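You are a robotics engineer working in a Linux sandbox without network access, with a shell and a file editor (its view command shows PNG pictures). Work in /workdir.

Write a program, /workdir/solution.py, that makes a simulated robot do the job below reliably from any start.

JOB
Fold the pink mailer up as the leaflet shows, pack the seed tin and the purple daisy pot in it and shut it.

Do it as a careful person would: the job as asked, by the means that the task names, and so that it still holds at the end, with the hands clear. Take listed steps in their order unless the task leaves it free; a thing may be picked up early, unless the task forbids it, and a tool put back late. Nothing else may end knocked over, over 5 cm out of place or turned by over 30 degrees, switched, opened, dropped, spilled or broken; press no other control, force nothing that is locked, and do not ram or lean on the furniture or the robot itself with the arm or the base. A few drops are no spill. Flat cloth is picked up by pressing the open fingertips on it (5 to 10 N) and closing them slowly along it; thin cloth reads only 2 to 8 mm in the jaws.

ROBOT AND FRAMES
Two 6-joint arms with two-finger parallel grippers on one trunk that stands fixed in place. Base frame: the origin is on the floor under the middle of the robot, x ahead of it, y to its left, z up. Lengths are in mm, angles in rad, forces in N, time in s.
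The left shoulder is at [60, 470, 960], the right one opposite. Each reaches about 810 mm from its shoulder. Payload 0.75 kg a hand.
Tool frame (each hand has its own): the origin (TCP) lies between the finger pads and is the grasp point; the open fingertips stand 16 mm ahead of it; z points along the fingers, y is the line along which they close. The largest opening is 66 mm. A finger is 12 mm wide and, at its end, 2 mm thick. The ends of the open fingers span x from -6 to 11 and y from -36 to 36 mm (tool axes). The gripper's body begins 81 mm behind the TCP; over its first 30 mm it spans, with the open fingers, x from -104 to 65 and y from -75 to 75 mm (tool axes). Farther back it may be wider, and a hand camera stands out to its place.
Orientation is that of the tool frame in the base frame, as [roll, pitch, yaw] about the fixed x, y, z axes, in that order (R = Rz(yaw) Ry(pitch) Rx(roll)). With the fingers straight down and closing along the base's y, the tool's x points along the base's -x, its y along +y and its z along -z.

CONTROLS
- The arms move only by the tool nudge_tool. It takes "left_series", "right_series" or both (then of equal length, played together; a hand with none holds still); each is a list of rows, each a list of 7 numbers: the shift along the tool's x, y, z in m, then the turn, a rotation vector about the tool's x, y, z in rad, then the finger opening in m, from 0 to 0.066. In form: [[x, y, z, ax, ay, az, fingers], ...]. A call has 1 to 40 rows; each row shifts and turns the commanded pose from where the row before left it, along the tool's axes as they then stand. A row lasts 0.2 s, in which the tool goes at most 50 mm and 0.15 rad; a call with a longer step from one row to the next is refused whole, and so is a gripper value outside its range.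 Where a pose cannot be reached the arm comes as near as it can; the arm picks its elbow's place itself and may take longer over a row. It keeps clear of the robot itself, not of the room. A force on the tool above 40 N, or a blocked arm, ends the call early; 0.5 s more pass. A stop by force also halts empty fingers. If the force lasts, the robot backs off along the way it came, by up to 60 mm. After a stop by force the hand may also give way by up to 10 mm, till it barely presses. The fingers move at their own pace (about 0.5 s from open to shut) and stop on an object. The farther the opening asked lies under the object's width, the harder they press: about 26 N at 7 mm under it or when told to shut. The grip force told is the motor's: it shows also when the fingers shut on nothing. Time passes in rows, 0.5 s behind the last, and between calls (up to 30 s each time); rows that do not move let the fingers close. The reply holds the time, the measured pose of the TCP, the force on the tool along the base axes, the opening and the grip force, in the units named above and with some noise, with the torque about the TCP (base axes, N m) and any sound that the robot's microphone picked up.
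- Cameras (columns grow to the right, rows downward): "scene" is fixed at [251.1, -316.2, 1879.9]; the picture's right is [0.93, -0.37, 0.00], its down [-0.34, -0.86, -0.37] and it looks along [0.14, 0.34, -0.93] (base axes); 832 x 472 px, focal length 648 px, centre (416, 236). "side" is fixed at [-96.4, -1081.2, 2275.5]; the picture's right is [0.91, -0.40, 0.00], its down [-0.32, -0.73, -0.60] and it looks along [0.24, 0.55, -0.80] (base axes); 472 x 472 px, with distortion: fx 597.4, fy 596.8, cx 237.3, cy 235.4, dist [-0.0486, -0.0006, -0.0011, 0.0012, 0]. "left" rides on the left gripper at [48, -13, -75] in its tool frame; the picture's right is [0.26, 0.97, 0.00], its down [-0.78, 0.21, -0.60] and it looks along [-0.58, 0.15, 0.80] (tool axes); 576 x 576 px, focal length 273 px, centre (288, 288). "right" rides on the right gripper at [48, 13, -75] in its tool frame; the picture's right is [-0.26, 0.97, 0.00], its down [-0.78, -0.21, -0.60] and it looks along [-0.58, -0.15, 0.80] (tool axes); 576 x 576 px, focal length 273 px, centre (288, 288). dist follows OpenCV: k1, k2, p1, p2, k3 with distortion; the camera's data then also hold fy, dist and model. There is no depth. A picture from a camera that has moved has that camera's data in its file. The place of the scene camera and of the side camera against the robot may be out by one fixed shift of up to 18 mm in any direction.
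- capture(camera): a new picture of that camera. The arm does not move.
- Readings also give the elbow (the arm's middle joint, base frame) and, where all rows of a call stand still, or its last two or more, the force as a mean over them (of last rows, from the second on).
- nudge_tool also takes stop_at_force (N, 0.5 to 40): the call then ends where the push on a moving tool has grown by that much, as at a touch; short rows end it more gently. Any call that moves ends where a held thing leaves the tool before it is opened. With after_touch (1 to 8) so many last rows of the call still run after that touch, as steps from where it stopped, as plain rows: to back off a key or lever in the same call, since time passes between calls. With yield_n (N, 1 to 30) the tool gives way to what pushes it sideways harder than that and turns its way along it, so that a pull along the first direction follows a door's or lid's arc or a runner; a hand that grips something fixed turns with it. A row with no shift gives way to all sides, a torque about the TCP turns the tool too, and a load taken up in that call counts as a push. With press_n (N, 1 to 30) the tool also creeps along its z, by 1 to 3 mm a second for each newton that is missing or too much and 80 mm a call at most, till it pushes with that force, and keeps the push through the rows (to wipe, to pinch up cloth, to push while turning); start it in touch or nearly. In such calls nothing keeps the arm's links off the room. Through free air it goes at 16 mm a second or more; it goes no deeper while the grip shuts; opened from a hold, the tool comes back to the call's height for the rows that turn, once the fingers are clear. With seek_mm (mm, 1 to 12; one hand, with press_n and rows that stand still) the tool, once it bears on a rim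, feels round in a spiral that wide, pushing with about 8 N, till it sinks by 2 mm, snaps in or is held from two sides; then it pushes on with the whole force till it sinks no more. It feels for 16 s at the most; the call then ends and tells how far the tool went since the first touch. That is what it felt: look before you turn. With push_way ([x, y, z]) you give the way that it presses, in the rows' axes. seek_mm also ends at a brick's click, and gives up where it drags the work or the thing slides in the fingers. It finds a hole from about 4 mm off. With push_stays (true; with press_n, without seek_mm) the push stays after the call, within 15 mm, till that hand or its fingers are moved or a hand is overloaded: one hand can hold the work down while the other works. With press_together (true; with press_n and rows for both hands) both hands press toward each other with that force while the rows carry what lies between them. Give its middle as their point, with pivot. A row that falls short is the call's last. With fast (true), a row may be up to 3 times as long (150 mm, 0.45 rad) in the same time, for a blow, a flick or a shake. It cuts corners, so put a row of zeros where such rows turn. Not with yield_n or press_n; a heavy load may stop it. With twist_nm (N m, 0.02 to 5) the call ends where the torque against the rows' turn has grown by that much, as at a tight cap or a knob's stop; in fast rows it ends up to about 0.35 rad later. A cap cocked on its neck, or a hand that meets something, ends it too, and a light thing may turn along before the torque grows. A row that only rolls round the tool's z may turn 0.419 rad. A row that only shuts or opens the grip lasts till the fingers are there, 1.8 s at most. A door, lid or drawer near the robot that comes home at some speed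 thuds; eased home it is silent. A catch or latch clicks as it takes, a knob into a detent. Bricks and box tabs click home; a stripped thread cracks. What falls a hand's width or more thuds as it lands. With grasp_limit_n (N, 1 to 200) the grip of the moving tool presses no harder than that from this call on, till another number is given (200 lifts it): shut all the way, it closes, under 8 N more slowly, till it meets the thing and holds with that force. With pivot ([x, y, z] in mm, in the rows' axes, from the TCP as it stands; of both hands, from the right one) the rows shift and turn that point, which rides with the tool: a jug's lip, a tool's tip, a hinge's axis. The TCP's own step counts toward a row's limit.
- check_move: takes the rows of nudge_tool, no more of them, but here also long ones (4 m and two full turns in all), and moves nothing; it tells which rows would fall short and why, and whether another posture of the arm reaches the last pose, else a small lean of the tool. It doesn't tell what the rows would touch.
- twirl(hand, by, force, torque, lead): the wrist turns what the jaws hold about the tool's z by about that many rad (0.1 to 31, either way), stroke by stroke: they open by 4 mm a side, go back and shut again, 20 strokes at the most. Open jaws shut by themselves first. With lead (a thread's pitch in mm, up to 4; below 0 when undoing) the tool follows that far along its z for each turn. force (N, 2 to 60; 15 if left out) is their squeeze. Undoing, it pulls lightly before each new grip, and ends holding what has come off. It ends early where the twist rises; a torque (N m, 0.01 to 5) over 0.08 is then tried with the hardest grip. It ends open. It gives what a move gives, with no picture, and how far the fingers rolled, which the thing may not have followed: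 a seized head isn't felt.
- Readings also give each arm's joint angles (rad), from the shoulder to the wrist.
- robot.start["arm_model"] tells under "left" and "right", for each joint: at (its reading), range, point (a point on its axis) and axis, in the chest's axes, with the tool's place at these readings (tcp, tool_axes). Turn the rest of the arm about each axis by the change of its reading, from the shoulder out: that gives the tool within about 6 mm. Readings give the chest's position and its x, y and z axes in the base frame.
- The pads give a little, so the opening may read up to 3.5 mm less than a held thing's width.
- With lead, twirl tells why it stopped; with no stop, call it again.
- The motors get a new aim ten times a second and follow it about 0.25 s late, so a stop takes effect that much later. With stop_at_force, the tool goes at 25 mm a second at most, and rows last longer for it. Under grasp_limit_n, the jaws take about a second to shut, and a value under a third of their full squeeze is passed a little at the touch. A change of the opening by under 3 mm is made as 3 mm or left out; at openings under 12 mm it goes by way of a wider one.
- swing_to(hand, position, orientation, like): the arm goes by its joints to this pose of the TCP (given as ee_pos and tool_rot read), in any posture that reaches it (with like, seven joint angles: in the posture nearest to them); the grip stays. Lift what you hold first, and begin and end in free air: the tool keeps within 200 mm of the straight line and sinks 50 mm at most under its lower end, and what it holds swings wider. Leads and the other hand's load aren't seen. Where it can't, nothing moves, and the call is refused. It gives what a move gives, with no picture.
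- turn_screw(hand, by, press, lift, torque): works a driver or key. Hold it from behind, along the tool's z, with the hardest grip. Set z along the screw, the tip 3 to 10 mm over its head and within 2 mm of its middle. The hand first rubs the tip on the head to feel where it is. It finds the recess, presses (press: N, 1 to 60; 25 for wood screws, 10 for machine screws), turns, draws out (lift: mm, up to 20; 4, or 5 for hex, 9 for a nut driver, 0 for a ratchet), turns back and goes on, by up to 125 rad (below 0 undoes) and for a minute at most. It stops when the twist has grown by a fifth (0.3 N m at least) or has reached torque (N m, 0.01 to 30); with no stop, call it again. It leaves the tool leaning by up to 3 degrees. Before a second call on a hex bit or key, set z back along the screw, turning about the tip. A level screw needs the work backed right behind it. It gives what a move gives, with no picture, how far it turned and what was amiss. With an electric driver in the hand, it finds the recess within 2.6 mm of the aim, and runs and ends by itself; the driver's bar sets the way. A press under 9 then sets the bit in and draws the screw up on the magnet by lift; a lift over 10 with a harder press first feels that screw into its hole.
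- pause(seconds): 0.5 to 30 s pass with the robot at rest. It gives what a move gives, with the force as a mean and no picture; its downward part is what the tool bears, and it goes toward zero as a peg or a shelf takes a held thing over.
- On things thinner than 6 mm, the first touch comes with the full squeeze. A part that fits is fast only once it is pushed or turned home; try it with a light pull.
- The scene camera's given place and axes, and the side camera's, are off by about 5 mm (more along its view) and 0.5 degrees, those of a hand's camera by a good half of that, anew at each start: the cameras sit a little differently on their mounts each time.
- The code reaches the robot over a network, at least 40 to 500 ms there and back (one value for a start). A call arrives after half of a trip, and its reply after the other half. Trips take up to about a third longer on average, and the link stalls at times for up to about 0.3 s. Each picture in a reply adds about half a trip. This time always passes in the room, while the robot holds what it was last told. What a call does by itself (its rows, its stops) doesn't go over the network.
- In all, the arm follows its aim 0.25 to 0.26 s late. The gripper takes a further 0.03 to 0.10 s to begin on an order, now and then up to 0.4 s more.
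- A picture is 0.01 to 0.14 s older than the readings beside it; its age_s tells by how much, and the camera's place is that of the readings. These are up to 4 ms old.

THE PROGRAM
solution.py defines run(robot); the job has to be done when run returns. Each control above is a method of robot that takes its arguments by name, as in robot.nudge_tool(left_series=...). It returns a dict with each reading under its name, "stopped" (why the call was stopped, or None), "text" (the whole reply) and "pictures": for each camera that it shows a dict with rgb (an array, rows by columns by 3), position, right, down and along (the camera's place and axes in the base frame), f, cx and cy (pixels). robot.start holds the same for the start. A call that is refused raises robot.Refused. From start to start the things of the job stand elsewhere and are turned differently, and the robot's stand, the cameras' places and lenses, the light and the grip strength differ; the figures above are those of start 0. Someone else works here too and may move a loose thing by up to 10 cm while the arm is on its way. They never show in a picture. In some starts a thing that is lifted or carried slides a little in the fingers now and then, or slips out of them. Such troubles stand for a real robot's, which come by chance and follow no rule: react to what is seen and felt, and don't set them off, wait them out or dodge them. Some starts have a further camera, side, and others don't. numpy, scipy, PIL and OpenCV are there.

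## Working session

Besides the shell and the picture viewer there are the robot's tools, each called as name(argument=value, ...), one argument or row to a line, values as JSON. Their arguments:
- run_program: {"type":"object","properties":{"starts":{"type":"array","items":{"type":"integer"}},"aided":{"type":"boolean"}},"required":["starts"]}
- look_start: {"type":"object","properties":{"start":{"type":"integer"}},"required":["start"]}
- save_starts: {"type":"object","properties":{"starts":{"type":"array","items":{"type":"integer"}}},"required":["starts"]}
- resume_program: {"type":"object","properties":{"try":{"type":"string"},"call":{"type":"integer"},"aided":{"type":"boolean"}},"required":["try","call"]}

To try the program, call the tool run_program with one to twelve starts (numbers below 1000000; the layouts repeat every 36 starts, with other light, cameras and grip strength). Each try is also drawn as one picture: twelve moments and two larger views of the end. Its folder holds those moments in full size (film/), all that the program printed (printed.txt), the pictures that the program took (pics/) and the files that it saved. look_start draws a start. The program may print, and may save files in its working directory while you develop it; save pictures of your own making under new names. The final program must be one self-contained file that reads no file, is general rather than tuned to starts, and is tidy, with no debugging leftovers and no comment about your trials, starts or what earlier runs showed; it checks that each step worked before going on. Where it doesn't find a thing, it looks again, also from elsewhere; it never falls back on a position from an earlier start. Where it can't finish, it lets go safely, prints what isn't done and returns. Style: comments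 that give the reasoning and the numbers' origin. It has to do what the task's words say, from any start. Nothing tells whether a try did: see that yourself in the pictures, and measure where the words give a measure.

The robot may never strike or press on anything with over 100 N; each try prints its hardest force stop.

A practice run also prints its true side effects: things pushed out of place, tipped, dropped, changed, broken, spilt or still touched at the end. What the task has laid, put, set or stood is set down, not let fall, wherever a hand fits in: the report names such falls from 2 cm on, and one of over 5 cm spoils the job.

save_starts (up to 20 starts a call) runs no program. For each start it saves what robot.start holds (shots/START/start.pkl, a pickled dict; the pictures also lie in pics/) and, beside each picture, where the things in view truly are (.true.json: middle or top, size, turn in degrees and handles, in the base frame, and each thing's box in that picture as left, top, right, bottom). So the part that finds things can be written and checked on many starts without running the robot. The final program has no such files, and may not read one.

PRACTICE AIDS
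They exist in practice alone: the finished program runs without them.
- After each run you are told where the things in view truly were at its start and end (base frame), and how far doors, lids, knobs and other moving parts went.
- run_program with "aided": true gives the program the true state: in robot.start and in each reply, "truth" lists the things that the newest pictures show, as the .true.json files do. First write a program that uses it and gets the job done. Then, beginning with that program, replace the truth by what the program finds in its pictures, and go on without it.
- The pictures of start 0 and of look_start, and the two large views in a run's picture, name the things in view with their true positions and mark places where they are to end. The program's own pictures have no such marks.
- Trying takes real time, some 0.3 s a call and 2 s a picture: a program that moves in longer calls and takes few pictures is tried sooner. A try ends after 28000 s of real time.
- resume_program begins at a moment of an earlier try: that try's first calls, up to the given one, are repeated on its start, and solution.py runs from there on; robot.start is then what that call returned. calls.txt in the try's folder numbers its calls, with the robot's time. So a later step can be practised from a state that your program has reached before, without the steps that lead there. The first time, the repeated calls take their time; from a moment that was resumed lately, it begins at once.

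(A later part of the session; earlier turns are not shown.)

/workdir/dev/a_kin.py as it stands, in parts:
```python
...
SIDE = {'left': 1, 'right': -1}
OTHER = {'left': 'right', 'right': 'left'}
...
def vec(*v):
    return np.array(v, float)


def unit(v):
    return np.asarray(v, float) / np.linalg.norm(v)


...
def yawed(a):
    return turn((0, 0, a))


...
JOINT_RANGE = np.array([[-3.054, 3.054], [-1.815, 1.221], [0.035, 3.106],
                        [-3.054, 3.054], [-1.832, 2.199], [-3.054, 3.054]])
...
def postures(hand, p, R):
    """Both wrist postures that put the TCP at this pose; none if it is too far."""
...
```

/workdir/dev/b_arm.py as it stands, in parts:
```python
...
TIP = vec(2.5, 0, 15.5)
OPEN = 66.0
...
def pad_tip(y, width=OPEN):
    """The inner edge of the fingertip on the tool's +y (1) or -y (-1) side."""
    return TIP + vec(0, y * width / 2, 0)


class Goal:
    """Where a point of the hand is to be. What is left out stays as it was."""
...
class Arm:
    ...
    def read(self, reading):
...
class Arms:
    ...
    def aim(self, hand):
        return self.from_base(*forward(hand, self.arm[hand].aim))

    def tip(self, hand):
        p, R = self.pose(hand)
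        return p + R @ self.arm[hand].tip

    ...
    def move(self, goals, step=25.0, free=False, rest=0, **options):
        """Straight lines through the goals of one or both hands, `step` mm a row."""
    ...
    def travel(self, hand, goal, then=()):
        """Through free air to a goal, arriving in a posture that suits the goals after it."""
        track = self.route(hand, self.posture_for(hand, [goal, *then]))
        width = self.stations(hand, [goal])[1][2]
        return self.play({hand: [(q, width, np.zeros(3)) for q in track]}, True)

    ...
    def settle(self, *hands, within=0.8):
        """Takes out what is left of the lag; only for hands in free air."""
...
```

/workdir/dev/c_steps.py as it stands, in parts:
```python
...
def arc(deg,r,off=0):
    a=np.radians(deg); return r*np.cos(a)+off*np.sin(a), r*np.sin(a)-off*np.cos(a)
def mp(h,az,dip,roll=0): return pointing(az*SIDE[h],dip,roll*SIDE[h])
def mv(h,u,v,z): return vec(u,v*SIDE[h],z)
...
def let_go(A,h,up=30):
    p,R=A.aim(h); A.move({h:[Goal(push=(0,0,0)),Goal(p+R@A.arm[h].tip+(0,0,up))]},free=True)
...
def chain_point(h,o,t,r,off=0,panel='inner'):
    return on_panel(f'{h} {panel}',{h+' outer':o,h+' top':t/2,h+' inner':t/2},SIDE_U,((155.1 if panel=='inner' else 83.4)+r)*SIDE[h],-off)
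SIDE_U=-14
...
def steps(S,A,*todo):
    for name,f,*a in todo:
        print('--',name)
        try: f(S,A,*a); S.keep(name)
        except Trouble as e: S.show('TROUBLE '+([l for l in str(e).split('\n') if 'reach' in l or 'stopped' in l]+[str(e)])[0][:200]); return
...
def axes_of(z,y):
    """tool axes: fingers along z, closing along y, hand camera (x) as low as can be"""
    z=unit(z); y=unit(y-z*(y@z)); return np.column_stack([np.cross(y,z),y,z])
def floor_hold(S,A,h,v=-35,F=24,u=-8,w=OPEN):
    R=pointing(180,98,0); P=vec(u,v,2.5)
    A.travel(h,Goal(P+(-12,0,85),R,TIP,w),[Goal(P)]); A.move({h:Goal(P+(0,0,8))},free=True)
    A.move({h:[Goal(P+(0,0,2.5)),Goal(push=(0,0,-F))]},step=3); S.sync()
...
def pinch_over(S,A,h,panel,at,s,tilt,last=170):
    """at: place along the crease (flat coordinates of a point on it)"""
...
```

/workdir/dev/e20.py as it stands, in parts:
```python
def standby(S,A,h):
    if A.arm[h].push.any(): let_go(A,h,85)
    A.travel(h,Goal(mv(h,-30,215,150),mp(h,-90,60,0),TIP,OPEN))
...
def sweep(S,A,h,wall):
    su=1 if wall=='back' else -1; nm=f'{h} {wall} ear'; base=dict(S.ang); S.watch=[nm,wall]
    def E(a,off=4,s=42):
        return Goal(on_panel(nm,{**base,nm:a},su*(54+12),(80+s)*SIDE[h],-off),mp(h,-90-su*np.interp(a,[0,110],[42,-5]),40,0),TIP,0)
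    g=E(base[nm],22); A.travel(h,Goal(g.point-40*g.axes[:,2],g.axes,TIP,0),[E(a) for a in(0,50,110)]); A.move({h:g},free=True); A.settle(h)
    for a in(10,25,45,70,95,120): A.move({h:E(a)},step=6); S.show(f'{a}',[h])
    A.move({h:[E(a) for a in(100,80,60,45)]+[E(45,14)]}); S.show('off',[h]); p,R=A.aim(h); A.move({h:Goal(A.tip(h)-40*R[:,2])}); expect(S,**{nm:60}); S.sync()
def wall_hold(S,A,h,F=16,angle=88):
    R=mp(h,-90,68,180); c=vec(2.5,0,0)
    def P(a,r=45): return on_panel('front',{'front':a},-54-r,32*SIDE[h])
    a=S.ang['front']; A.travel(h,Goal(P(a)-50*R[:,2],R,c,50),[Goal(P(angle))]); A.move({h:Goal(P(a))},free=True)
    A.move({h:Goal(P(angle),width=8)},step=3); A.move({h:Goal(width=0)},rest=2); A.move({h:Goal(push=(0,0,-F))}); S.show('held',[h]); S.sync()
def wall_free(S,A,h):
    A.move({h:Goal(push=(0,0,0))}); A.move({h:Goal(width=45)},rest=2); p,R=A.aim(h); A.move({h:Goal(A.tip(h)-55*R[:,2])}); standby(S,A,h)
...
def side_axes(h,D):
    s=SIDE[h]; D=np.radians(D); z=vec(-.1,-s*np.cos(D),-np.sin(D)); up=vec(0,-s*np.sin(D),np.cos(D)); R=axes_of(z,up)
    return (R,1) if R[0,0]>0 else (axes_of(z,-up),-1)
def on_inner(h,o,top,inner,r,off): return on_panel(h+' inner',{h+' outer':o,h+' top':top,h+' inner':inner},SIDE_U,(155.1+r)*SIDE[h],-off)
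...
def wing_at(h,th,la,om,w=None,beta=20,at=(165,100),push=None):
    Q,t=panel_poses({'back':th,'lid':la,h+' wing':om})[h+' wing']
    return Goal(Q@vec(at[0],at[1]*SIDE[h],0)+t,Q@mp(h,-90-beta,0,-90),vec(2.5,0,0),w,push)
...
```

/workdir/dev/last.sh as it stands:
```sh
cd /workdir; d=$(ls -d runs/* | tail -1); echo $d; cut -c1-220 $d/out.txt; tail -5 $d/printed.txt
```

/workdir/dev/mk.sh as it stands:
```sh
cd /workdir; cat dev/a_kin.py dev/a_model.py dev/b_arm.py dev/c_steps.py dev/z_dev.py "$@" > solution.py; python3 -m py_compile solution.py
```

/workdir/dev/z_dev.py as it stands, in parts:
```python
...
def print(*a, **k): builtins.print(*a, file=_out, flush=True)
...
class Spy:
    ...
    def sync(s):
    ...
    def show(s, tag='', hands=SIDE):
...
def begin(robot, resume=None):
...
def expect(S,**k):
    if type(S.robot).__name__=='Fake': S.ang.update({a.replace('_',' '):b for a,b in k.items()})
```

```bash
cd /workdir; sh dev/last.sh
```

```text
runs/039_start21
-- raise
81 79 |l [-15.1 169.3  44. ] e[-1.1  3.6 -3.1] F[-3  3 -1] w10.4 box[0 0 1] -0 0 back=80 LO=8 LT=10 LI=51 LBE=-8 LW=8 RT=1 RFE=1 RBE=-7
82 pinch |l [-15.2 160.6  45.6] e[-1.2 -0.2 -2.3] F[ 0 -2  0] w2.0 box[0 0 1] -0 0 LT=12 LI=59
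83 up |l [-16.2  74.8 110.8] e[-2.2  3.4 -6.7] F[-8 10 -3] w1.8 box[0 1 5] 1 2 back=64 LO=86 LT=1 LI=20 LBE=-12 RO=2 RFE=2
86 off |l [-11.9 143.9 136.6] e[ 0.7  0.4 -0. ] F[ 0  0 -5] w29.9 box[0 0 1] 1 0 back=63 LO=44 LT=0 LI=27 LBE=-8 RO=1 RFE=1 RBE=-6
CHECKPOINT raise 86
-- roll
90 up |l [-9.6 78.1 86.9] e[4.4 1.2 0.6] F[-3  4  4] w25.0 box[0 0 1] 1 0 back=62 LO=85 LT=6 LI=41 LBE=-9
CHECKPOINT up 90
91 (91, 25, 38, 15) |l [-9.7 65.3 83.2] e[ 4.3 -1.5  2.2] F[-4  3  5] w37.1 box[0 0 1] 1 0 back=61 LO=89 LT=10 LI=53
92 (91, 45, 42, 17) |l [-9.6 57.2 76. ] e[ 4.4 -3.2  2.4] F[-4  3  4] w37.3 box[0 0 1] 1 0 back=60 LO=93 LT=13 LI=67
93 (91, 65, 46, 20) |l [-10.1  54.   65.4] e[ 3.9 -2.8  2.1] F[-4  3  5] w31.9 box[0 0 1] 1 0 LO=96 LT=14 LI=91 LBE=-10
94 (90, 80, 52, 24) |l [-11.8  53.4  54. ] e[ 2.2 -4.2  1.3] F[-4  4  4] w29.2 box[0 0 1] 1 0 back=59 LO=97 LT=12 LI=116 LBE=-9
95 (90, 88, 62, 29) |l [-12.2  57.6  41. ] e[ 1.8 -3.  -1.1] F[-4  5  4] w25.4 box[0 0 1] 1 0 LO=95 LT=10 LI=136
96 (90, 90, 76, 35) |l [-11.8  64.9  32.5] e[ 2.2 -1.7 -0.1] F[-5  5  4] w18.4 box[0 0 1] 1 0 back=58 LO=94 LT=8 LI=152
97 (90, 90, 88, 40) |l [-11.2  73.6  25.6] e[ 2.8 -0.1 -0.7] F[-4  7  4] w11.7 box[0 0 1] 1 0 back=59 LO=89 LT=17 LI=154
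98 shut |l [-11.   82.1  24.7] e[ 3.   2.8 -1.2] F[-5  7  9] w4.9 box[0 0 1] 1 0 LO=88 LT=26 LBE=-8
CHECKPOINT shut 98
99 open |l [-11.5  78.6  24.4] e[ 2.5 -0.7 -1.5] F[-2  2  4] w24.1 box[0 0 1] 1 0 back=61 LO=79 LT=15 LI=145
100 off |l [-9.3 76.  94. ] e[ 2.2 -2.6 -0.4] F[ 1 -1 -4] w23.9 box[0 0 1] 1 0 back=63 LO=54 LT=11 LI=90 RO=0
CHECKPOINT roll 101
```

```bash
cd /workdir; sed '/^def run/,$d' dev/e20.py > dev/e21.py; cat >> dev/e21.py <<'E'
def cap(S,A,h,D=30):
    s=SIDE[h]; o0,p0,t0=(S.ang[f'{h} {k}'] for k in('outer','top','inner')); S.watch=[h+' outer',h+' top',h+' inner','back','front']; R,y=side_axes(h,D)
    def G(o,top,lift=0,F=0):
        c=on_inner(h,o,top,0,0,0); n=y*R[:,1]; p=c+(1.4+lift)*n+9*R[:,2]
        a=np.radians(o); out=vec(0,s*np.sin(a),-np.cos(a)); w=np.clip(((p-vec(0,83.4*s,1.4))@out-1.8)/(n@out),10,OPEN)
        return Goal(p,R,pad_tip(y,w),w,(0,0,-F))
    g=G(o0,p0,22); way=[G(o,p0,np.interp(o,[o0,80,90],[22,16,8])) for o in np.linspace(o0,90,6)]
    A.travel(h,Goal(g.point-40*R[:,2],R,g.tip,g.width),way); A.move({h:g},free=True); A.settle(h)
    A.move({h:way},step=8); S.show('up',[h])
    for top,F in((30,0),(45,0),(60,2),(75,4),(90,6),(90,12),(90,20)): A.move({h:G(90,top,0,F)},step=3); S.show(f'{top} {F}',[h])
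def tuck_in(S,A,h):
    o=OTHER[h]; s=SIDE[h]; wall_free(S,A,o); S.show('free')
    R=mp(o,-90,45,0); A.travel(o,Goal(vec(-5,10*s,70),R,TIP,0),[Goal(vec(-5,74*s,18))]); A.move({o:Goal(vec(-5,25*s,25))},free=True); S.show('in',[o])
    for v,z,F in((50,20,0),(62,17,0),(70,16,0),(74,16,2),(74,16,8)): A.move({o:Goal(vec(-5,v*s,z),push=(0,F*s,0))},step=5); S.show(f'v{v}')
    A.move({o:[Goal(vec(-5,45*s,25),push=(0,0,0)),Goal(vec(-5,10*s,70))]}); S.show('out',[o])
def run(robot):
    S,A=begin(robot,'036_start21/roll')
    steps(S,A,('cap',cap,L),('in',tuck_in,L))
E
sh dev/mk.sh dev/e21.py; python3 dev/fake.py 21; cut -c1-150 tmp/out.txt | grep -i "trouble\|check"; python3 dev/viz.py tmp/trace.pkl | cut -c1-200
```

```text
dry ok 22 39.0
CHECKPOINT cap 195
CHECKPOINT in 207
188; up; l.tip+1-left inner -2; l.fing+1-left inner -3; l.tip-1-left front ear 2; l.fing-1-left outer -6; l.fing-1-left top -11; l.fing-1-left inner -11
189; 30 0; l.tip+1-left inner 1; l.fing+1-left inner -6; l.tip-1-left front ear 2; l.fing-1-left outer -7; l.fing-1-left top -10; l.fing-1-left inner -10
190; 45 0; l.tip+1-left inner 1; l.fing+1-left inner -6; l.tip-1-left front ear 3; l.fing-1-left outer -11; l.fing-1-left top -11; l.fing-1-left inner -7
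191; 60 2; l.tip+1-left inner 2; l.fing+1-left inner -7; l.tip-1-left front ear 3; l.fing-1-left outer -10; l.fing-1-left top -9; l.fing-1-left inner -4
192; 75 4; l.fing+1-left inner -8; l.tip-1-left outer 2; l.tip-1-left front ear 3; l.fing-1-left outer -9; l.fing-1-left top -6; l.fing-1-left inner -1
193; 90 6; l.fing+1-left inner -8; l.tip-1-left outer 1; l.tip-1-left front ear 2; l.fing-1-left outer -9; l.fing-1-left top -4; l.fing-1-left inner 1
194; 90 12; l.fing+1-left inner -8; l.tip-1-left outer 1; l.tip-1-left front ear 2; l.fing-1-left outer -9; l.fing-1-left top -4; l.fing-1-left inner 1
195; 90 20; l.fing+1-left inner -8; l.tip-1-left outer 1; l.tip-1-left front ear 2; l.fing-1-left outer -9; l.fing-1-left top -4; l.fing-1-left inner 1
199; free; l.fing+1-left inner -8; l.tip-1-left outer 1; l.tip-1-left front ear 2; l.fing-1-left outer -9; l.fing-1-left top -4; l.fing-1-left inner 1
201; in; l.fing+1-left inner -8; l.tip-1-left outer 1; l.tip-1-left front ear 2; l.fing-1-left outer -9; l.fing-1-left top -4; l.fing-1-left inner 1; r.rail-lid -2; r.rail-right wing 2
202; v50; l.fing+1-left inner -8; l.tip-1-left outer 1; l.tip-1-left front ear 2; l.fing-1-left outer -9; l.fing-1-left top -4; l.fing-1-left inner 1; r.rail-front -0; r.rail-back 0; r.rail-lid -3
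203; v62; l.fing+1-left inner -8; l.tip-1-left outer 1; l.tip-1-left front ear 2; l.fing-1-left outer -9; l.fing-1-left top -4; l.fing-1-left inner 1; r.rail-front -2; r.rail-back -2; r.rail-lid -4
204; v70; l.fing+1-left inner -8; l.tip-1-left outer 1; l.tip-1-left front ear 2; l.fing-1-left outer -9; l.fing-1-left top -4; l.fing-1-left inner 1; r.rail-front 1; r.rail-back -3; r.rail-lid -4; l.
205; v74; l.fing+1-left inner -8; l.tip-1-left outer 1; l.tip-1-left front ear 2; l.fing-1-left outer -9; l.fing-1-left top -4; l.fing-1-left inner 1; r.tip+1-left front ear 1; r.tip-1-left front ear 
206; v74; l.fing+1-left inner -8; l.tip-1-left outer 1; l.tip-1-left front ear 2; l.fing-1-left outer -9; l.fing-1-left top -4; l.fing-1-left inner 1; r.tip+1-left front ear 1; r.tip-1-left front ear 
207; out; l.fing+1-left inner -8; l.tip-1-left outer 1; l.tip-1-left front ear 2; l.fing-1-left outer -9; l.fing-1-left top -4; l.fing-1-left inner 1
```

```bash
cd /workdir; python3 - <<'E'
s=open('dev/e21.py').read()
s=s.replace("R=mp(o,-90,45,0); A.travel(o,Goal(vec(-5,10*s,70),R,TIP,0),[Goal(vec(-5,74*s,18))]); A.move({o:Goal(vec(-5,25*s,25))},free=True)","R=side_axes(o,52)[0]; A.travel(o,Goal(vec(-10,-5*s,75),R,TIP,0),[Goal(vec(-10,74*s,18))]); A.move({o:Goal(vec(-10,25*s,25))},free=True)").replace("vec(-5,v*s,z)","vec(-10,v*s,z)").replace("vec(-5,45*s,25)","vec(-10,45*s,25)").replace("vec(-5,10*s,70)","vec(-10,10*s,75)")
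open('dev/e21.py','w').write(s)
E
sh dev/mk.sh dev/e21.py; python3 dev/fake.py 21; cut -c1-150 tmp/out.txt | grep -i "trouble\|check"; python3 dev/viz.py tmp/trace.pkl | sed 's/l\.[a-z]*[+-]1-left[a-z ]*-*[0-9]*;*//g' | cut -c1-200 | tail -8
```

```text
dry ok 22 39.8
CHECKPOINT cap 195
CHECKPOINT in 207
199; free;      
201; in;      
202; v50;      
203; v62;       l.tip+1-r.fing-1 14
204; v70;       l.tip+1-r.fing-1 6
205; v74;       r.tip+1-left front ear 2; r.tip-1-left front ear 2; l.tip+1-r.fing-1 3; l.tip-1-r.tip-1 13; l.tip-1-r.fing-1 13
206; v74;       r.tip+1-left front ear 2; r.tip-1-left front ear 2; l.tip+1-r.fing-1 3; l.tip-1-r.tip-1 13; l.tip-1-r.fing-1 13
207; out;      
```

resume_program(
  try="036_start21",
  call=185,
  aided=true,
)

```text
start 21: the program ran to its end; ended at 483 s after 22 calls; force stops 1, the hardest at 40 N; side effects: gift box back is still touched; gift box left side is still touched; gift box left inner is still touched; gift box right side is still touched; picture: runs/040_start21/film.png
truly, at the start (base frame, mm): pink mailer middle [344.0, 71.0, 741.0], turned -89.0 degrees; seed tin middle [460.0, -129.0, 749.0], turned 55.0 degrees; pink mailer inside top [348.0, 71.0, 743.0], turned -89.0 degrees; purple daisy pot middle [611.0, -109.0, 758.0], turned -142.0 degrees; pink mailer left back ear middle [427.0, 176.0, 741.0], turned to 0.0 degrees (shut 90.0, open 0.0); pink mailer left outer wall middle [342.0, 187.0, 741.0], turned to -0.0 degrees (shut 90.0, open 0.0); pink mailer left wall top middle [341.0, 223.0, 741.0], turned to 0.0 degrees (shut 90.0, open 0.0); pink mailer back wall middle [430.0, 73.0, 741.0], turned to -0.0 degrees (shut 90.0, open 0.0); pink mailer left inner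 wall middle [341.0, 258.0, 741.0], turned to 0.0 degrees (shut 90.0, open 0.0); pink mailer left front ear middle [257.0, 174.0, 741.0], turned to -0.0 degrees (shut 90.0, open 0.0); pink mailer left lid wing middle [514.0, 170.0, 741.0], turned to 0.0 degrees (shut 90.0, open 0.0); pink mailer front wall middle [258.0, 70.0, 741.0], turned to -0.0 degrees (shut 90.0, open 0.0); pink mailer lid middle [515.0, 74.0, 741.0], turned to -0.0 degrees (shut 90.0, open 0.0); pink mailer right back ear middle [430.0, -31.0, 741.0], turned to 0.0 degrees (shut 90.0, open 0.0); pink mailer right outer wall middle [345.0, -45.0, 741.0], turned to -0.0 degrees (shut 90.0, open 0.0); pink mailer right lid wing middle [517.0, -22.0, 741.0], turned to 0.0 degrees (shut 90.0, open 0.0)
truly, at the end (base frame, mm): pink mailer middle [415.0, 71.0, 771.0], turned -82.0 degrees; seed tin middle [531.0, -191.0, 749.0], turned 55.0 degrees; pink mailer inside top [419.0, 72.0, 773.0], turned -82.0 degrees; purple daisy pot middle [611.0, -109.0, 758.0], turned -142.0 degrees; pink mailer left front ear middle [367.0, 153.0, 775.0], turned to 89.2 degrees (shut 90.0, open 0.0); pink mailer left outer wall middle [403.0, 160.0, 772.0], turned to 88.9 degrees (shut 90.0, open 0.0); pink mailer left inner wall middle [405.0, 145.0, 787.0], turned to 104.6 degrees (shut 90.0, open 0.0); pink mailer left wall top middle [401.0, 171.0, 805.0], turned to 48.7 degrees (shut 90.0, open 0.0); pink mailer left back ear middle [440.0, 163.0, 775.0], turned to 89.2 degrees (shut 90.0, open 0.0); pink mailer back wall middle [474.0, 91.0, 801.0], turned to 78.3 degrees (shut 90.0, open 0.0); pink mailer front wall middle [354.0, 74.0, 801.0], turned to 78.5 degrees (shut 90.0, open 0.0); pink mailer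 right outer wall middle [430.0, -32.0, 782.0], turned to -56.5 degrees (shut 90.0, open 0.0); pink mailer right front ear middle [368.0, -22.0, 837.0], turned to 1.4 degrees (shut 90.0, open 0.0); pink mailer right back ear middle [490.0, -5.0, 836.0], turned to -7.8 degrees (shut 90.0, open 0.0); pink mailer lid middle [487.0, 123.0, 879.0], turned to -0.1 degrees (shut 90.0, open 0.0); pink mailer left lid wing middle [471.0, 211.0, 845.0], turned to 7.9 degrees (shut 90.0, open 0.0)
truly, parts that move: pink mailer left back ear turns from 90 (shut) to 0 (open) degrees: 0 at the start, 0 to 90 on the way, 89.2 at the end; pink mailer left outer wall turns from 90 (shut) to 0 (open) degrees: -0 at the start, -0 to 90.4 on the way, 88.9 at the end; pink mailer left wall top turns from 90 (shut) to 0 (open) degrees: 0 at the start, 0 to 61.7 on the way, 48.7 at the end; pink mailer back wall turns from 90 (shut) to 0 (open) degrees: -0 at the start, -0 to 78.7 on the way, 78.3 at the end; pink mailer left inner wall turns from 90 (shut) to 0 (open) degrees: 0 at the start, 0 to 123.6 on the way, 104.6 at the end; pink mailer left front ear turns from 90 (shut) to 0 (open) degrees: -0 at the start, -0 to 89.2 on the way, 89.2 at the end; pink mailer left lid wing turns from 90 (shut) to 0 (open) degrees: 0 at the start, 0 to 7.9 on the way, 7.9 at the end; pink mailer front wall turns from 90 (shut) to 0 (open) degrees: -0 at the start, -0 to 89.8 on the way, 78.5 at the end
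```

```bash
cd /workdir; sh dev/last.sh
```

```text
runs/040_start21
-- cap
191 up |l [-13.4  71.9  74.1] e[ 1.5  3.9 -2. ] F[-4  3  3] w35.1 box[ 0 -3  1] -0 0 front=90 back=78 LO=83 LT=25 LI=71 LFE=90 LBE=89 LW=8 RT=1 RFE=-1 RBE=-7
192 30 0 |l [-12.7  73.4  68.1] e[ 2.2  1.9 -0.8] F[-2  2  4] w27.5 box[ 0 -3  1] -0 0 LO=86 LT=30 LI=86
193 45 0 |l [-12.8  71.5  66.6] e[ 2.   1.4 -1.3] F[-4  3  5] w31.0 box[ 0 -3  1] -0 0 LT=31 LI=88
194 60 2 |l [-12.6  69.4  65.4] e[ 2.3  0.4 -1. ] F[-5  4  9] w31.9 box[ 0 -3  1] -0 0 LO=88 LT=34 LI=89
195 75 4 |l [-12.7  68.3  61.4] e[ 2.2  0.  -3.3] F[-2  3  9] w35.3 box[ 0 -3  1] -0 0 front=89 LO=86 LT=36 LI=94 LBE=88
196 90 6 |l [-12.6  68.   61.4] e[ 2.3 -0.  -1.5] F[-4  3 13] w35.5 box[ 0 -3  1] -0 0 LT=35 LI=97
197 90 12 |l [-12.6  67.6  60.2] e[ 2.3 -0.4 -2.7] F[ 1  0 16] w36.7 box[ 0 -3  1] -0 0 LO=87 LT=38 LI=98 LBE=89
198 90 20 |l [-12.6  67.1  58.8] e[ 2.3 -1.  -4.1] F[ 1 -2 24] w37.6 box[ 0 -3  1] -0 0 LT=46 LI=92
CHECKPOINT cap 198
-- in
202 free |l [-22.1  76.7  36.7] e[ -7.2   8.6 -26.2] F[1 0 3] w34.2 |r [ -30.2 -214.6  149.9] e[-0.2  0.4 -0.1] F[ 6  4 -2] box[ 3 10 39] 2 27 front=79 back=79 LO=89 LT=54 LI=104 RFE=0
204 in |r [-1.3 22.7 29.6] e[ 8.7 -2.3  4.6] F[-6 -8  6] box[ 7 16 31] 3 21 front=78 LT=49 RO=-32 RT=0 RBE=-10
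205 v50 |l [-18.8  80.9  35.1] e[ -3.9  12.9 -27.9] F[0 4 8] w37.1 |r [ 7.1 39.4 24.8] e[ 17.1 -10.6   4.8] F[ -9 -19  12] box[12 21 31] 6 21 back=78 LI=105 RO=-53 RT=7 RFE=2 RBE=-8
206 v62 |l [-16.   84.   35.1] e[ -1.1  16.  -27.8] F[-2  7 10] w37.3 |r [13.8 45.5 23.9] e[ 23.8 -16.5   6.9] F[-13 -29  19] box[17 25 31] 8 21 RO=-59 RT=12
207 TROUBLE a move ended early: stopped in row 2 (right hand): the force on the tool passed its limit at 40 N (the readings are from after the stop); the commanded pose is now the measured one |l [-13.8  86.8  35. ] e[-0
```

```bash
cd /workdir; sed -n '/^def earsH/,$p' dev/e16.py; cut -c1-190 runs/033_start21/out.txt; cat > tmp/s4.py <<'E'
exec(open('/workdir/dev/srch.py').read())
# reach of a vertical pinch, jaws along v
for h in SIDE:
  s=SIDE[h]
  for ox in (370,400,430):
    for lean in(-.15,0,.15,.3):
      o=''
      for D in(84,88,92):
        z=unit(vec(lean,-s*np.cos(np.radians(D)),-np.sin(np.radians(D)))); y=vec(0,1,0); y=unit(y-z*(y@z)); R=np.column_stack([np.cross(y,z),y,z])
        if R[0,0]<0: R=R@yawed(np.pi)
        p=vec(ox,45+s*80,745)-16*R[:,2]
        o+=' | '+' '.join(f'{min((q-JOINT_RANGE[:,0]).min(),(JOINT_RANGE[:,1]-q).min()):.2f}(q5 {q[4]:.2f} q6 {q[5]:.1f})' for q in postures(h,p,R))
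      print(h,ox,lean,o)
E
python3 tmp/s4.py
```

```text
def earsH(S,A,h):
    standby(S,A,h); floor_hold(S,A,OTHER[h],-25*SIDE[h]); sweep(S,A,h,'back'); S.keep('sw'+h); pinch_over(S,A,h,f'{h} back ear',(54+30,79.85*SIDE[h]),22,26)
    sweep(S,A,h,'front'); pinch_over(S,A,h,f'{h} front ear',(-54-30,79.85*SIDE[h]),22,26); standby(S,A,h)
def run(robot):
    S,A=begin(robot,'032_start21/front2')
    steps(S,A,('earsL',earsH,L))
-- earsL
109 10 |l [ 53.  125.4  14.1] e[0.4 3.4 0.3] F[10 -3 -5] box[0 0 1] -0 0 front=74 back=81 LFE=-1 LBE=12 LW=8 RT=1 RFE=-1 RBE=-7
110 25 |l [ 42.8 123.5  15.8] e[0.9 3.7 0.3] F[ 9 -3 -4] box[0 0 1] -0 0 back=82 LBE=25
111 45 |l [ 30.9 118.4  16.6] e[ 1.7  5.9 -0.9] F[ 9 -1 -5] box[0 0 1] -0 0 back=83 LBE=41
112 70 |l [ 19.5 104.3  18. ] e[ 1.4  6.3 -1.3] F[ 7  0 -5] box[0 0 1] -0 0 LBE=65
113 95 |l [13.9 84.6 17.9] e[-0.2  4.4 -2.1] F[ 6 -2 -5] box[0 0 1] -0 0 LBE=92
114 120 |l [15.7 66.3 16.9] e[-2.2  4.1 -2.4] F[ 3 -2 -6] box[0 0 1] -0 0 back=81 LBE=116
115 off |l [ 34.8 121.1  15. ] e[-1.5  1.5 -1.4] F[-6  2  3] box[0 0 1] -0 0 LBE=58
CHECKPOINT swleft 116
119 90 |l [38.3 85.4 36.1] e[3.2 3.1 1.3] F[ 1  1 -4] w32.0 box[0 0 1] 0 0 LBE=89
120 120 |l [39.4 73.1 34.2] e[ 2.3  3.2 -0.3] F[-5  4  4] w27.2 box[0 0 1] 0 0 back=74 LBE=116
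121 154 |l [49.9 65.6 33.2] e[3.6 6.3 0.1] F[-6  4  3] w14.0 box[0 0 1] 0 0 back=77 lid=-1 LBE=150
122 shut |l [58.4 65.4 32.2] e[5.2 6.1 0.3] F[-3  4  3] w5.0 box[0 0 1] 0 0 back=81 lid=0 LBE=172
123 off |l [ 37.3 107.2  36. ] e[2.2 2.3 1.1] F[ 5 -2 -5] w31.1 box[0 0 1] 0 0 back=78 LBE=101
130 10 |l [-54.  120.2  15.5] e[-0.1 -1.8  1.7] F[-3  1 -6] box[0 0 1] 0 0 front=76 LFE=13
131 25 |l [-44.1 118.6  19.4] e[-0.6 -1.1  2.7] F[-3  3  0] box[0 0 1] 0 0 front=77 LFE=27
132 45 |l [-30.9 111.2  20.2] e[ 0.3 -1.3  0. ] F[-4  3  3] box[0 0 1] 0 0 LFE=49
133 70 |l [-18.5  98.7  22. ] e[ 1.9  0.7 -1.2] F[-4  3  3] box[0 0 1] 0 0 LFE=72
134 95 |l [-13.3  82.7  23.6] e[ 3.1  2.6 -0.7] F[-4  3  3] box[0 0 1] 0 0 front=74 LFE=94
135 120 |l [-14.2  65.   22.1] e[ 5.9  2.8 -1.2] F[-4  3  3] box[0 0 1] 0 0 front=72 LFE=116
136 off |l [-37.4 120.1  17.7] e[ 0.6  0.6 -0.6] F[ 3 -1 -6] box[0 0 1] 0 0 LFE=58
140 90 |l [-37.1  84.2  37.3] e[ 3.6  2.  -0.2] F[-3  4  3] w32.0 box[0 0 1] 0 0 LFE=91
141 120 |l [-38.6  71.8  37.2] e[4.  1.8 0.4] F[-3  4  4] w27.2 box[0 0 1] 0 0 front=71 LFE=117
142 154 |l [-47.5  62.2  33.4] e[ 3.9  2.9 -0.5] F[-4  6  3] w12.6 box[0 0 1] 0 0 front=80 LFE=160
143 shut |l [-55.7  61.   30.4] e[ 2.4  1.6 -1.2] F[-4  7  5] w6.5 box[0 0 1] 0 0 LFE=172
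144 off |l [-40.8 105.9  38.5] e[-0.1  1.   1. ] F[ 2 -1 -7] w31.7 box[0 0 1] 0 0 front=69 LFE=101
CHECKPOINT earsL 146
left 370 -0.15  | 0.52(q5 0.92 q6 -2.5) 0.14(q5 -0.92 q6 0.6) | 0.49(q5 0.99 q6 -2.5) 0.07(q5 -0.99 q6 0.7) | 0.46(q5 1.07 q6 -2.4) 0.01(q5 -1.07 q6 0.7)
left 370 0  | 0.58(q5 0.75 q6 -2.4) 0.02(q5 -0.75 q6 0.7) | 0.55(q5 0.83 q6 -2.3) -0.06(q5 -0.83 q6 0.8) | 0.53(q5 0.91 q6 -2.3) -0.06(q5 -0.91 q6 0.9)
left 370 0.15  | 0.62(q5 0.59 q6 -2.2) -0.01(q5 -0.59 q6 0.9) | 0.60(q5 0.68 q6 -2.2) 0.06(q5 -0.68 q6 1.0) | 0.57(q5 0.77 q6 -2.1) 0.11(q5 -0.77 q6 1.0)
left 370 0.3  | 0.65(q5 0.47 q6 -1.9) 0.29(q5 -0.47 q6 1.2) | 0.62(q5 0.57 q6 -1.9) 0.32(q5 -0.57 q6 1.3) | 0.60(q5 0.66 q6 -1.9) 0.34(q5 -0.66 q6 1.3)
left 400 -0.15  | 0.46(q5 0.99 q6 -2.5) 0.12(q5 -0.99 q6 0.6) | 0.43(q5 1.06 q6 -2.5) 0.06(q5 -1.06 q6 0.7) | 0.40(q5 1.13 q6 -2.4) -0.00(q5 -1.13 q6 0.7)
left 400 0  | 0.53(q5 0.81 q6 -2.5) 0.02(q5 -0.81 q6 0.7) | 0.50(q5 0.88 q6 -2.4) -0.06(q5 -0.88 q6 0.8) | 0.47(q5 0.96 q6 -2.3) -0.06(q5 -0.96 q6 0.8)
left 400 0.15  | 0.58(q5 0.64 q6 -2.3) -0.03(q5 -0.64 q6 0.8) | 0.55(q5 0.72 q6 -2.2) 0.04(q5 -0.72 q6 0.9) | 0.52(q5 0.81 q6 -2.2) 0.10(q5 -0.81 q6 1.0)
left 400 0.3  | 0.61(q5 0.50 q6 -2.0) 0.24(q5 -0.50 q6 1.1) | 0.58(q5 0.60 q6 -2.0) 0.28(q5 -0.60 q6 1.2) | 0.56(q5 0.69 q6 -1.9) 0.31(q5 -0.69 q6 1.2)
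left 430 -0.15  | 0.39(q5 1.07 q6 -2.6) 0.11(q5 -1.07 q6 0.6) | 0.36(q5 1.13 q6 -2.5) 0.05(q5 -1.13 q6 0.6) | 0.33(q5 1.21 q6 -2.5) -0.01(q5 -1.21 q6 0.7)
left 430 0  | 0.47(q5 0.87 q6 -2.5) 0.02(q5 -0.87 q6 0.7) | 0.44(q5 0.94 q6 -2.4) -0.06(q5 -0.94 q6 0.7) | 0.41(q5 1.02 q6 -2.4) -0.06(q5 -1.02 q6 0.8)
left 430 0.15  | 0.52(q5 0.69 q6 -2.4) -0.04(q5 -0.69 q6 0.8) | 0.50(q5 0.77 q6 -2.3) 0.03(q5 -0.77 q6 0.9) | 0.47(q5 0.86 q6 -2.2) 0.09(q5 -0.86 q6 0.9)
left 430 0.3  | 0.56(q5 0.54 q6 -2.1) 0.19(q5 -0.54 q6 1.0) | 0.54(q5 0.63 q6 -2.1) 0.24(q5 -0.63 q6 1.1) | 0.51(q5 0.72 q6 -2.0) 0.28(q5 -0.72 q6 1.1)
right 370 -0.15  | 0.32(q5 1.10 q6 -2.3) 0.12(q5 -1.10 q6 0.8) | 0.28(q5 1.19 q6 -2.3) 0.06(q5 -1.19 q6 0.8) | 0.24(q5 1.29 q6 -2.3) 0.01(q5 -1.29 q6 0.9)
right 370 0  | 0.39(q5 0.93 q6 -2.3) -0.01(q5 -0.93 q6 0.9) | 0.36(q5 1.03 q6 -2.2) -0.06(q5 -1.03 q6 0.9) | 0.31(q5 1.13 q6 -2.2) -0.07(q5 -1.13 q6 1.0)
right 370 0.15  | 0.44(q5 0.78 q6 -2.1) 0.01(q5 -0.78 q6 1.0) | 0.41(q5 0.88 q6 -2.1) 0.05(q5 -0.88 q6 1.1) | 0.37(q5 0.99 q6 -2.0) 0.09(q5 -0.99 q6 1.1)
right 370 0.3  | 0.47(q5 0.68 q6 -1.9) 0.23(q5 -0.68 q6 1.2) | 0.44(q5 0.78 q6 -1.9) 0.25(q5 -0.78 q6 1.3) | 0.40(q5 0.88 q6 -1.9) 0.26(q5 -0.88 q6 1.3)
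right 400 -0.15  | 0.25(q5 1.18 q6 -2.4) 0.11(q5 -1.18 q6 0.8) | 0.20(q5 1.28 q6 -2.3) 0.05(q5 -1.28 q6 0.8) | 0.15(q5 1.38 q6 -2.3) 0.01(q5 -1.38 q6 0.8)
right 400 0  | 0.33(q5 1.00 q6 -2.3) -0.01(q5 -1.00 q6 0.8) | 0.29(q5 1.09 q6 -2.3) -0.06(q5 -1.09 q6 0.9) | 0.25(q5 1.20 q6 -2.2) -0.06(q5 -1.20 q6 0.9)
right 400 0.15  | 0.39(q5 0.83 q6 -2.2) -0.01(q5 -0.83 q6 1.0) | 0.36(q5 0.93 q6 -2.1) 0.04(q5 -0.93 q6 1.0) | 0.31(q5 1.04 q6 -2.1) 0.08(q5 -1.04 q6 1.0)
right 400 0.3  | 0.43(q5 0.71 q6 -2.0) 0.20(q5 -0.71 q6 1.2) | 0.40(q5 0.81 q6 -2.0) 0.22(q5 -0.81 q6 1.2) | 0.36(q5 0.92 q6 -1.9) 0.25(q5 -0.92 q6 1.2)
right 430 -0.15  | 0.15(q5 1.28 q6 -2.4) 0.10(q5 -1.28 q6 0.7) | 0.09(q5 1.39 q6 -2.4) 0.05(q5 -1.39 q6 0.8) | 0.01(q5 1.53 q6 -2.3) -0.00(q5 -1.53 q6 0.8)
right 430 0  | 0.26(q5 1.07 q6 -2.3) -0.01(q5 -1.07 q6 0.8) | 0.21(q5 1.17 q6 -2.3) -0.06(q5 -1.17 q6 0.8) | 0.16(q5 1.28 q6 -2.3) -0.06(q5 -1.28 q6 0.9)
right 430 0.15  | 0.33(q5 0.89 q6 -2.2) -0.02(q5 -0.89 q6 0.9) | 0.29(q5 0.99 q6 -2.2) 0.03(q5 -0.99 q6 1.0) | 0.25(q5 1.10 q6 -2.2) 0.07(q5 -1.10 q6 1.0)
right 430 0.3  | 0.38(q5 0.75 q6 -2.1) 0.17(q5 -0.75 q6 1.1) | 0.34(q5 0.85 q6 -2.0) 0.20(q5 -0.85 q6 1.1) | 0.30(q5 0.96 q6 -2.0) 0.23(q5 -0.96 q6 1.1)
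```

```bash
cd /workdir; sed '/^def run/,$d' dev/e21.py > dev/e22.py; cat >> dev/e22.py <<'E'
def earsH(S,A,h):
    standby(S,A,h); floor_hold(S,A,OTHER[h],-25*SIDE[h]); sweep(S,A,h,'back'); pinch_over(S,A,h,f'{h} back ear',(54+30,79.85*SIDE[h]),22,26)
    sweep(S,A,h,'front'); pinch_over(S,A,h,f'{h} front ear',(-54-30,79.85*SIDE[h]),22,26); standby(S,A,h)
def upright(h,lean=.15):
    R=axes_of(vec(lean,0,-1),vec(0,1,0)); return R if R[0,0]>0 else R@yawed(np.pi)
def clamp(S,A,h):
    S.watch=['back','front',h+' back ear',h+' front ear']; R=upright(h); o=OTHER[h]
    A.travel(h,Goal(mv(h,2,76,90),R,TIP,36),[Goal(mv(h,5,80,2))]); A.move({h:Goal(mv(h,14,77,16))},free=True); A.settle(h); S.show('over',[h])
    A.move({h:Goal(mv(h,14,79.85,16),width=0)},grasp_limit_n=3,rest=6); S.show('light',[h])
    A.move({h:Goal(mv(h,5,79.85,8))},step=3); S.show('slid',[h])
    A.move({h:[Goal(mv(h,5,79.85,2.5)),Goal(push=(0,0,-6))]},step=3); S.show('down',[h])
    A.move({h:Goal(push=(0,0,-18))},grasp_limit_n=200,rest=2); S.show('hard',[h])
    wall_free(S,A,o); S.show('free',[h]); S.sync(); expect(S,back=90,front=90)
def cap(S,A,h,D=30,u=15):
    s=SIDE[h]; o0,p0,t0=(S.ang[f'{h} {k}'] for k in('outer','top','inner')); S.watch=[h+' outer',h+' top',h+' inner','back','front']; R=mp(h,-72,D,0)
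    def G(o,off=4): p=on_inner(h,o,p0,t0,8,off); return Goal((u,*p[1:]),R,TIP,0)
    way=[G(o) for o in np.linspace(o0,90,6)]; g=G(o0,14)
    A.travel(h,Goal(g.point-30*R[:,2],R,TIP,0),way); A.move({h:g},free=True); A.settle(h)
    A.move({h:way},step=8); S.show('up',[h])
    for v,z,F in((80,80,0),(75,78,0),(69,75,2),(64,71,4),(64,70,8),(64,70,14)): A.move({h:Goal(mv(h,u,v,z),push=mv(h,0,-F/4,-F))},step=3); S.show(f'{v} {F}',[h])
def unclamp(S,A,h):
    A.move({h:Goal(push=(0,0,0))}); A.move({h:Goal(width=14)},rest=2); A.move({h:Goal(A.tip(h)-85*A.aim(h)[1][:,2])}); S.show('free')
def tuck_in(S,A,h,u=-22):
    o=OTHER[h]; s=SIDE[h]; R=side_axes(o,52)[0]
    def G(a,F=0): v,z=arc(a,46,-4); return Goal(mv(h,u,76.5-v,66.2-z),R,TIP,0,mv(h,0,F,0))
    G=lambda a,F=0:Goal(mv(h,u,76.5-46*np.cos(np.radians(a))-3.5*np.sin(np.radians(a)),66.2-46*np.sin(np.radians(a))+5*np.cos(np.radians(a))),R,TIP,0,mv(h,0,F,0))
    A.travel(o,Goal(mv(h,u,15,95),R,TIP,0),[G(90)]); A.move({o:[G(a) for a in(0,20,40,55)]},free=True); S.show('in')
    for a,F in((70,0),(80,0),(86,0),(90,0),(90,3),(90,8)): A.move({o:G(a,F)},step=5); S.show(f'a{a} {F}')
    A.move({o:[G(70),G(45),Goal(mv(h,u,15,95))]}); S.show('out',[o]); let_go(A,h); S.show('off',[h])
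def run(robot):
    S,A=begin(robot,'033_start21/earsL')
    steps(S,A,('earsR',earsH,Rr),('hold',regrip,L),('clamp',clamp,Rr),('nudge',nudge_side,L),('raise',raise_side,L),('cap',cap,L),('unclamp',unclamp,Rr),('in',tuck_in,L))
E
sh dev/mk.sh dev/e22.py; python3 dev/fake.py 21; cut -c1-150 tmp/out.txt | grep -i "trouble\|check"; python3 dev/viz.py tmp/trace.pkl | sed 's/[lr]\.[a-z]*[+-]1-[a-z ]*-*[0-9]*;*//g' | grep '\.' | cut -c1-200
```

```text
dry ok 5 18.9
151 TROUBLE the right arm cannot reach [ 502.6 -107.2  785.2] |l [-8. 25.  5.] e[ 0. -0.  0.] F[0 0 0] |r [ -30. -215.  150.] e[ 0. -0.  0.] F[0 1 0] 
151; TROUBLE the right arm cannot reach [ 502.6 -107.2  785.2];    
```

```bash
cd /workdir; python3 - <<'E'
s=open('dev/e22.py').read()
s=s.replace("def upright(","""def wing_hold(S,A,h,F=6,angle=86):
    S.watch=['back']; th,la,om=S.ang['back'],S.ang['lid'],S.ang[h+' wing']
    g=wing_at(h,th,la,om,45); A.travel(h,Goal(g.point-55*g.axes[:,2],g.axes,g.tip,45),[g,wing_at(h,92,0,0)]); A.move({h:g},free=True)
    A.move({h:wing_at(h,angle,0,0,8)},step=3); A.move({h:Goal(width=0)},rest=2); A.move({h:Goal(push=(0,0,-F))}); S.show('held',[h]); S.sync()
def ear(S,A,h,wall): pinch_over(S,A,h,f'{h} {wall} ear',((1 if wall=='back' else -1)*(54+30),79.85*SIDE[h]),22,26)
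def earsR(S,A):
    standby(S,A,Rr); wing_hold(S,A,L); ear(S,A,Rr,'back'); wall_free(S,A,L); wall_hold(S,A,L); ear(S,A,Rr,'front')
def upright(""",1).replace("('earsR',earsH,Rr),('hold',regrip,L),","('earsR',earsR),")
open('dev/e22.py','w').write(s)
E
sh dev/mk.sh dev/e22.py; python3 dev/fake.py 21; cut -c1-150 tmp/out.txt | grep -i "trouble\|check"; python3 dev/viz.py tmp/trace.pkl | sed 's/[lr]\.[a-z]*[+-]1-[a-z ]*-*[0-9]*;*//g' | grep '\.' | cut -c1-200
```

```text
dry ok 79 158.3
CHECKPOINT earsR 179
CHECKPOINT clamp 190
CHECKPOINT nudge 196
CHECKPOINT raise 203
CHECKPOINT cap 212
CHECKPOINT unclamp 215
CHECKPOINT in 225
157; 120;     r.d405-right wing -0
158; 154;        r.d405-right wing -10
159; shut;        r.d405-right wing -10
181; over;  l.cam-r.rail 8
182; light;        l.cam-r.rail 11
200; up; l.d405-tuck -18;             l.rail-r.body 3
206; up;   l.rail-left inner -5; l.cam-left inner -1;            
207; 80 0;   l.rail-left inner -6; l.cam-left inner -3;            
208; 75 0;   l.rail-left inner -7; l.cam-left inner -5;            
209; 69 2;   l.rail-left inner -9; l.body-left inner 0; l.cam-left inner -8;            
210; 64 4;   l.rail-left inner -12; l.body-left inner -6; l.cam-left inner -9;            
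211; 64 8;   l.rail-left inner -13; l.body-left inner -7; l.cam-left inner -9;            
212; 64 14;   l.rail-left inner -13; l.body-left inner -7; l.cam-left inner -9;            
215; free;   l.rail-left inner -13; l.body-left inner -7; l.cam-left inner -9
217; in;   l.rail-left inner -13; l.body-left inner -7; l.cam-left inner -9; r.rail-right front ear 2
218; a70 0;   l.rail-left inner -13; l.body-left inner -7; l.cam-left inner -9; .fing-1 14; .fing-1 12
219; a80 0;   l.rail-left inner -13; l.body-left inner -7; l.cam-left inner -9; .fing-1 11; .fing-1 6
220; a86 0;   l.rail-left inner -13; l.body-left inner -7; l.cam-left inner -9;    .fing-1 8; .fing-1 4; .fing-1 14; .rail 14
221; a90 0;   l.rail-left inner -13; l.body-left inner -7; l.cam-left inner -9;    .fing-1 7; .fing-1 14; .rail 14; .fing-1 2; .fing-1 11; .rail 12
222; a90 3;   l.rail-left inner -13; l.body-left inner -7; l.cam-left inner -9;    .fing-1 7; .fing-1 14; .rail 14; .fing-1 2; .fing-1 11; .rail 12
223; a90 8;   l.rail-left inner -13; l.body-left inner -7; l.cam-left inner -9;    .fing-1 7; .fing-1 14; .rail 14; .fing-1 2; .fing-1 11; .rail 12
224; out;   l.rail-left inner -13; l.body-left inner -7; l.cam-left inner -9
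225; off; l.cam-left inner -11
```

```bash
cd /workdir; python3 - <<'E'
s=open('dev/e22.py').read()
s=s.replace("def upright(","""def leaning(h,D,lean=.05):
    s=SIDE[h]; D=np.radians(D); z=vec(lean,-s*np.cos(D),-np.sin(D)); up=vec(0,-s*np.sin(D),np.cos(D)); R=axes_of(z,up)
    return (R,1) if R[0,0]>0 else (axes_of(z,-up),-1)
def nudge_side(S,A,h):
    S.watch=[h+' outer',h+' top',h+' inner']; R,y=leaning(h,80)
    def W(t,F=8):
        p=chain_point(h,0,t,63.8)-(0,0,1.4); return Goal(p,push=F*unit(chain_point(h,0,t,0)-chain_point(h,0,t,60)))
    G=[W(a) for a in (3,6,12,18,26,34,42,50,58,66)]; edge=mv(h,SIDE_U,218.9,0); out=mv(h,0,1,0)
    A.travel(h,Goal(edge+9*out+(0,0,45),R,pad_tip(-y),OPEN),[Goal(edge)]+G); A.move({h:Goal(edge+9*out+(0,0,6))},free=True); A.settle(h)
    A.move({h:[Goal(edge+6*out),Goal(push=(0,0,-10))]},step=3); S.show('table',[h]); z=vec(0,0,A.tip(h)[2])
    A.move({h:[Goal(edge+6*out+z,push=(0,0,-6)),Goal(edge+z,push=-11*out+(0,0,-6))]},step=3); S.show('edge',[h])
    A.move({h:G}); S.show('66',[h])
    A.move({h:[W(66,0),Goal(W(66).point+mv(h,0,30,8))]}); S.show('off',[h]); expect(S,**{h+' top':1,h+' inner':26})
def raise_side(S,A,h):
    S.watch=[h+' outer',h+' top',h+' inner']; t0=S.ang[h+' top']+S.ang[h+' inner']; d=min(17,63.8*np.sin(np.radians(t0))-3); R,y=leaning(h,80); y=-y
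    def W(t,F=0):
        w=np.interp(t,[50,78],[50,10]); return Goal(on_inner(h,0,0,t,63.8,1.4)+d*R[:,2],R,pad_tip(y,w),w,F*unit(on_inner(h,0,0,t,0,0)-on_inner(h,0,0,t,60,0)))
    def P(o,t): return Goal(on_inner(h,o,0,t-o,63.8-d,0),leaning(h,t)[0],TIP,0)
    g=W(t0); A.move({h:[Goal(g.point+mv(h,0,16,30),R,g.tip,g.width),Goal(g.point+mv(h,0,12,0))]},free=True)
    A.move({h:[W(t0,2)]+[W(t,3) for t in np.linspace(t0+4,60,6)]+[W(70,1),W(79)]},step=6); S.show('79',[h])
    A.move({h:Goal(width=0,tip=TIP)},rest=2); S.show('pinch',[h])
    A.move({h:[P(o,np.interp(o,[0,82],[80,88])) for o in np.linspace(0,82,12)]}); S.show('up',[h])
    A.move({h:[P(65,80),P(45,70)]}); A.move({h:Goal(width=30)},rest=2); p,R=A.aim(h); A.move({h:Goal(A.tip(h)-35*R[:,2])}); S.show('off',[h]); expect(S,**{h+' outer':43})
def upright(""",1)
open('dev/e22.py','w').write(s)
E
sh dev/mk.sh dev/e22.py; python3 dev/fake.py 21; cut -c1-150 tmp/out.txt | grep -i "trouble"; python3 dev/viz.py tmp/trace.pkl | sed 's/[lr]\.[a-z]*[+-]1-[a-z ]*-*[0-9]*;*//g' | grep '\.' | cut -c1-200 | head -8
```

```text
dry ok 79 162.5
157; 120;     r.d405-right wing -0
158; 154;        r.d405-right wing -10
159; shut;        r.d405-right wing -10
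181; over;  l.cam-r.rail 8
182; light;        l.cam-r.rail 11
206; up;   l.rail-left inner -3; l.cam-left inner -1;            
207; 80 0;   l.rail-left inner -5; l.cam-left inner -3;            
208; 75 0;   l.rail-left inner -6; l.cam-left inner -5;            
```

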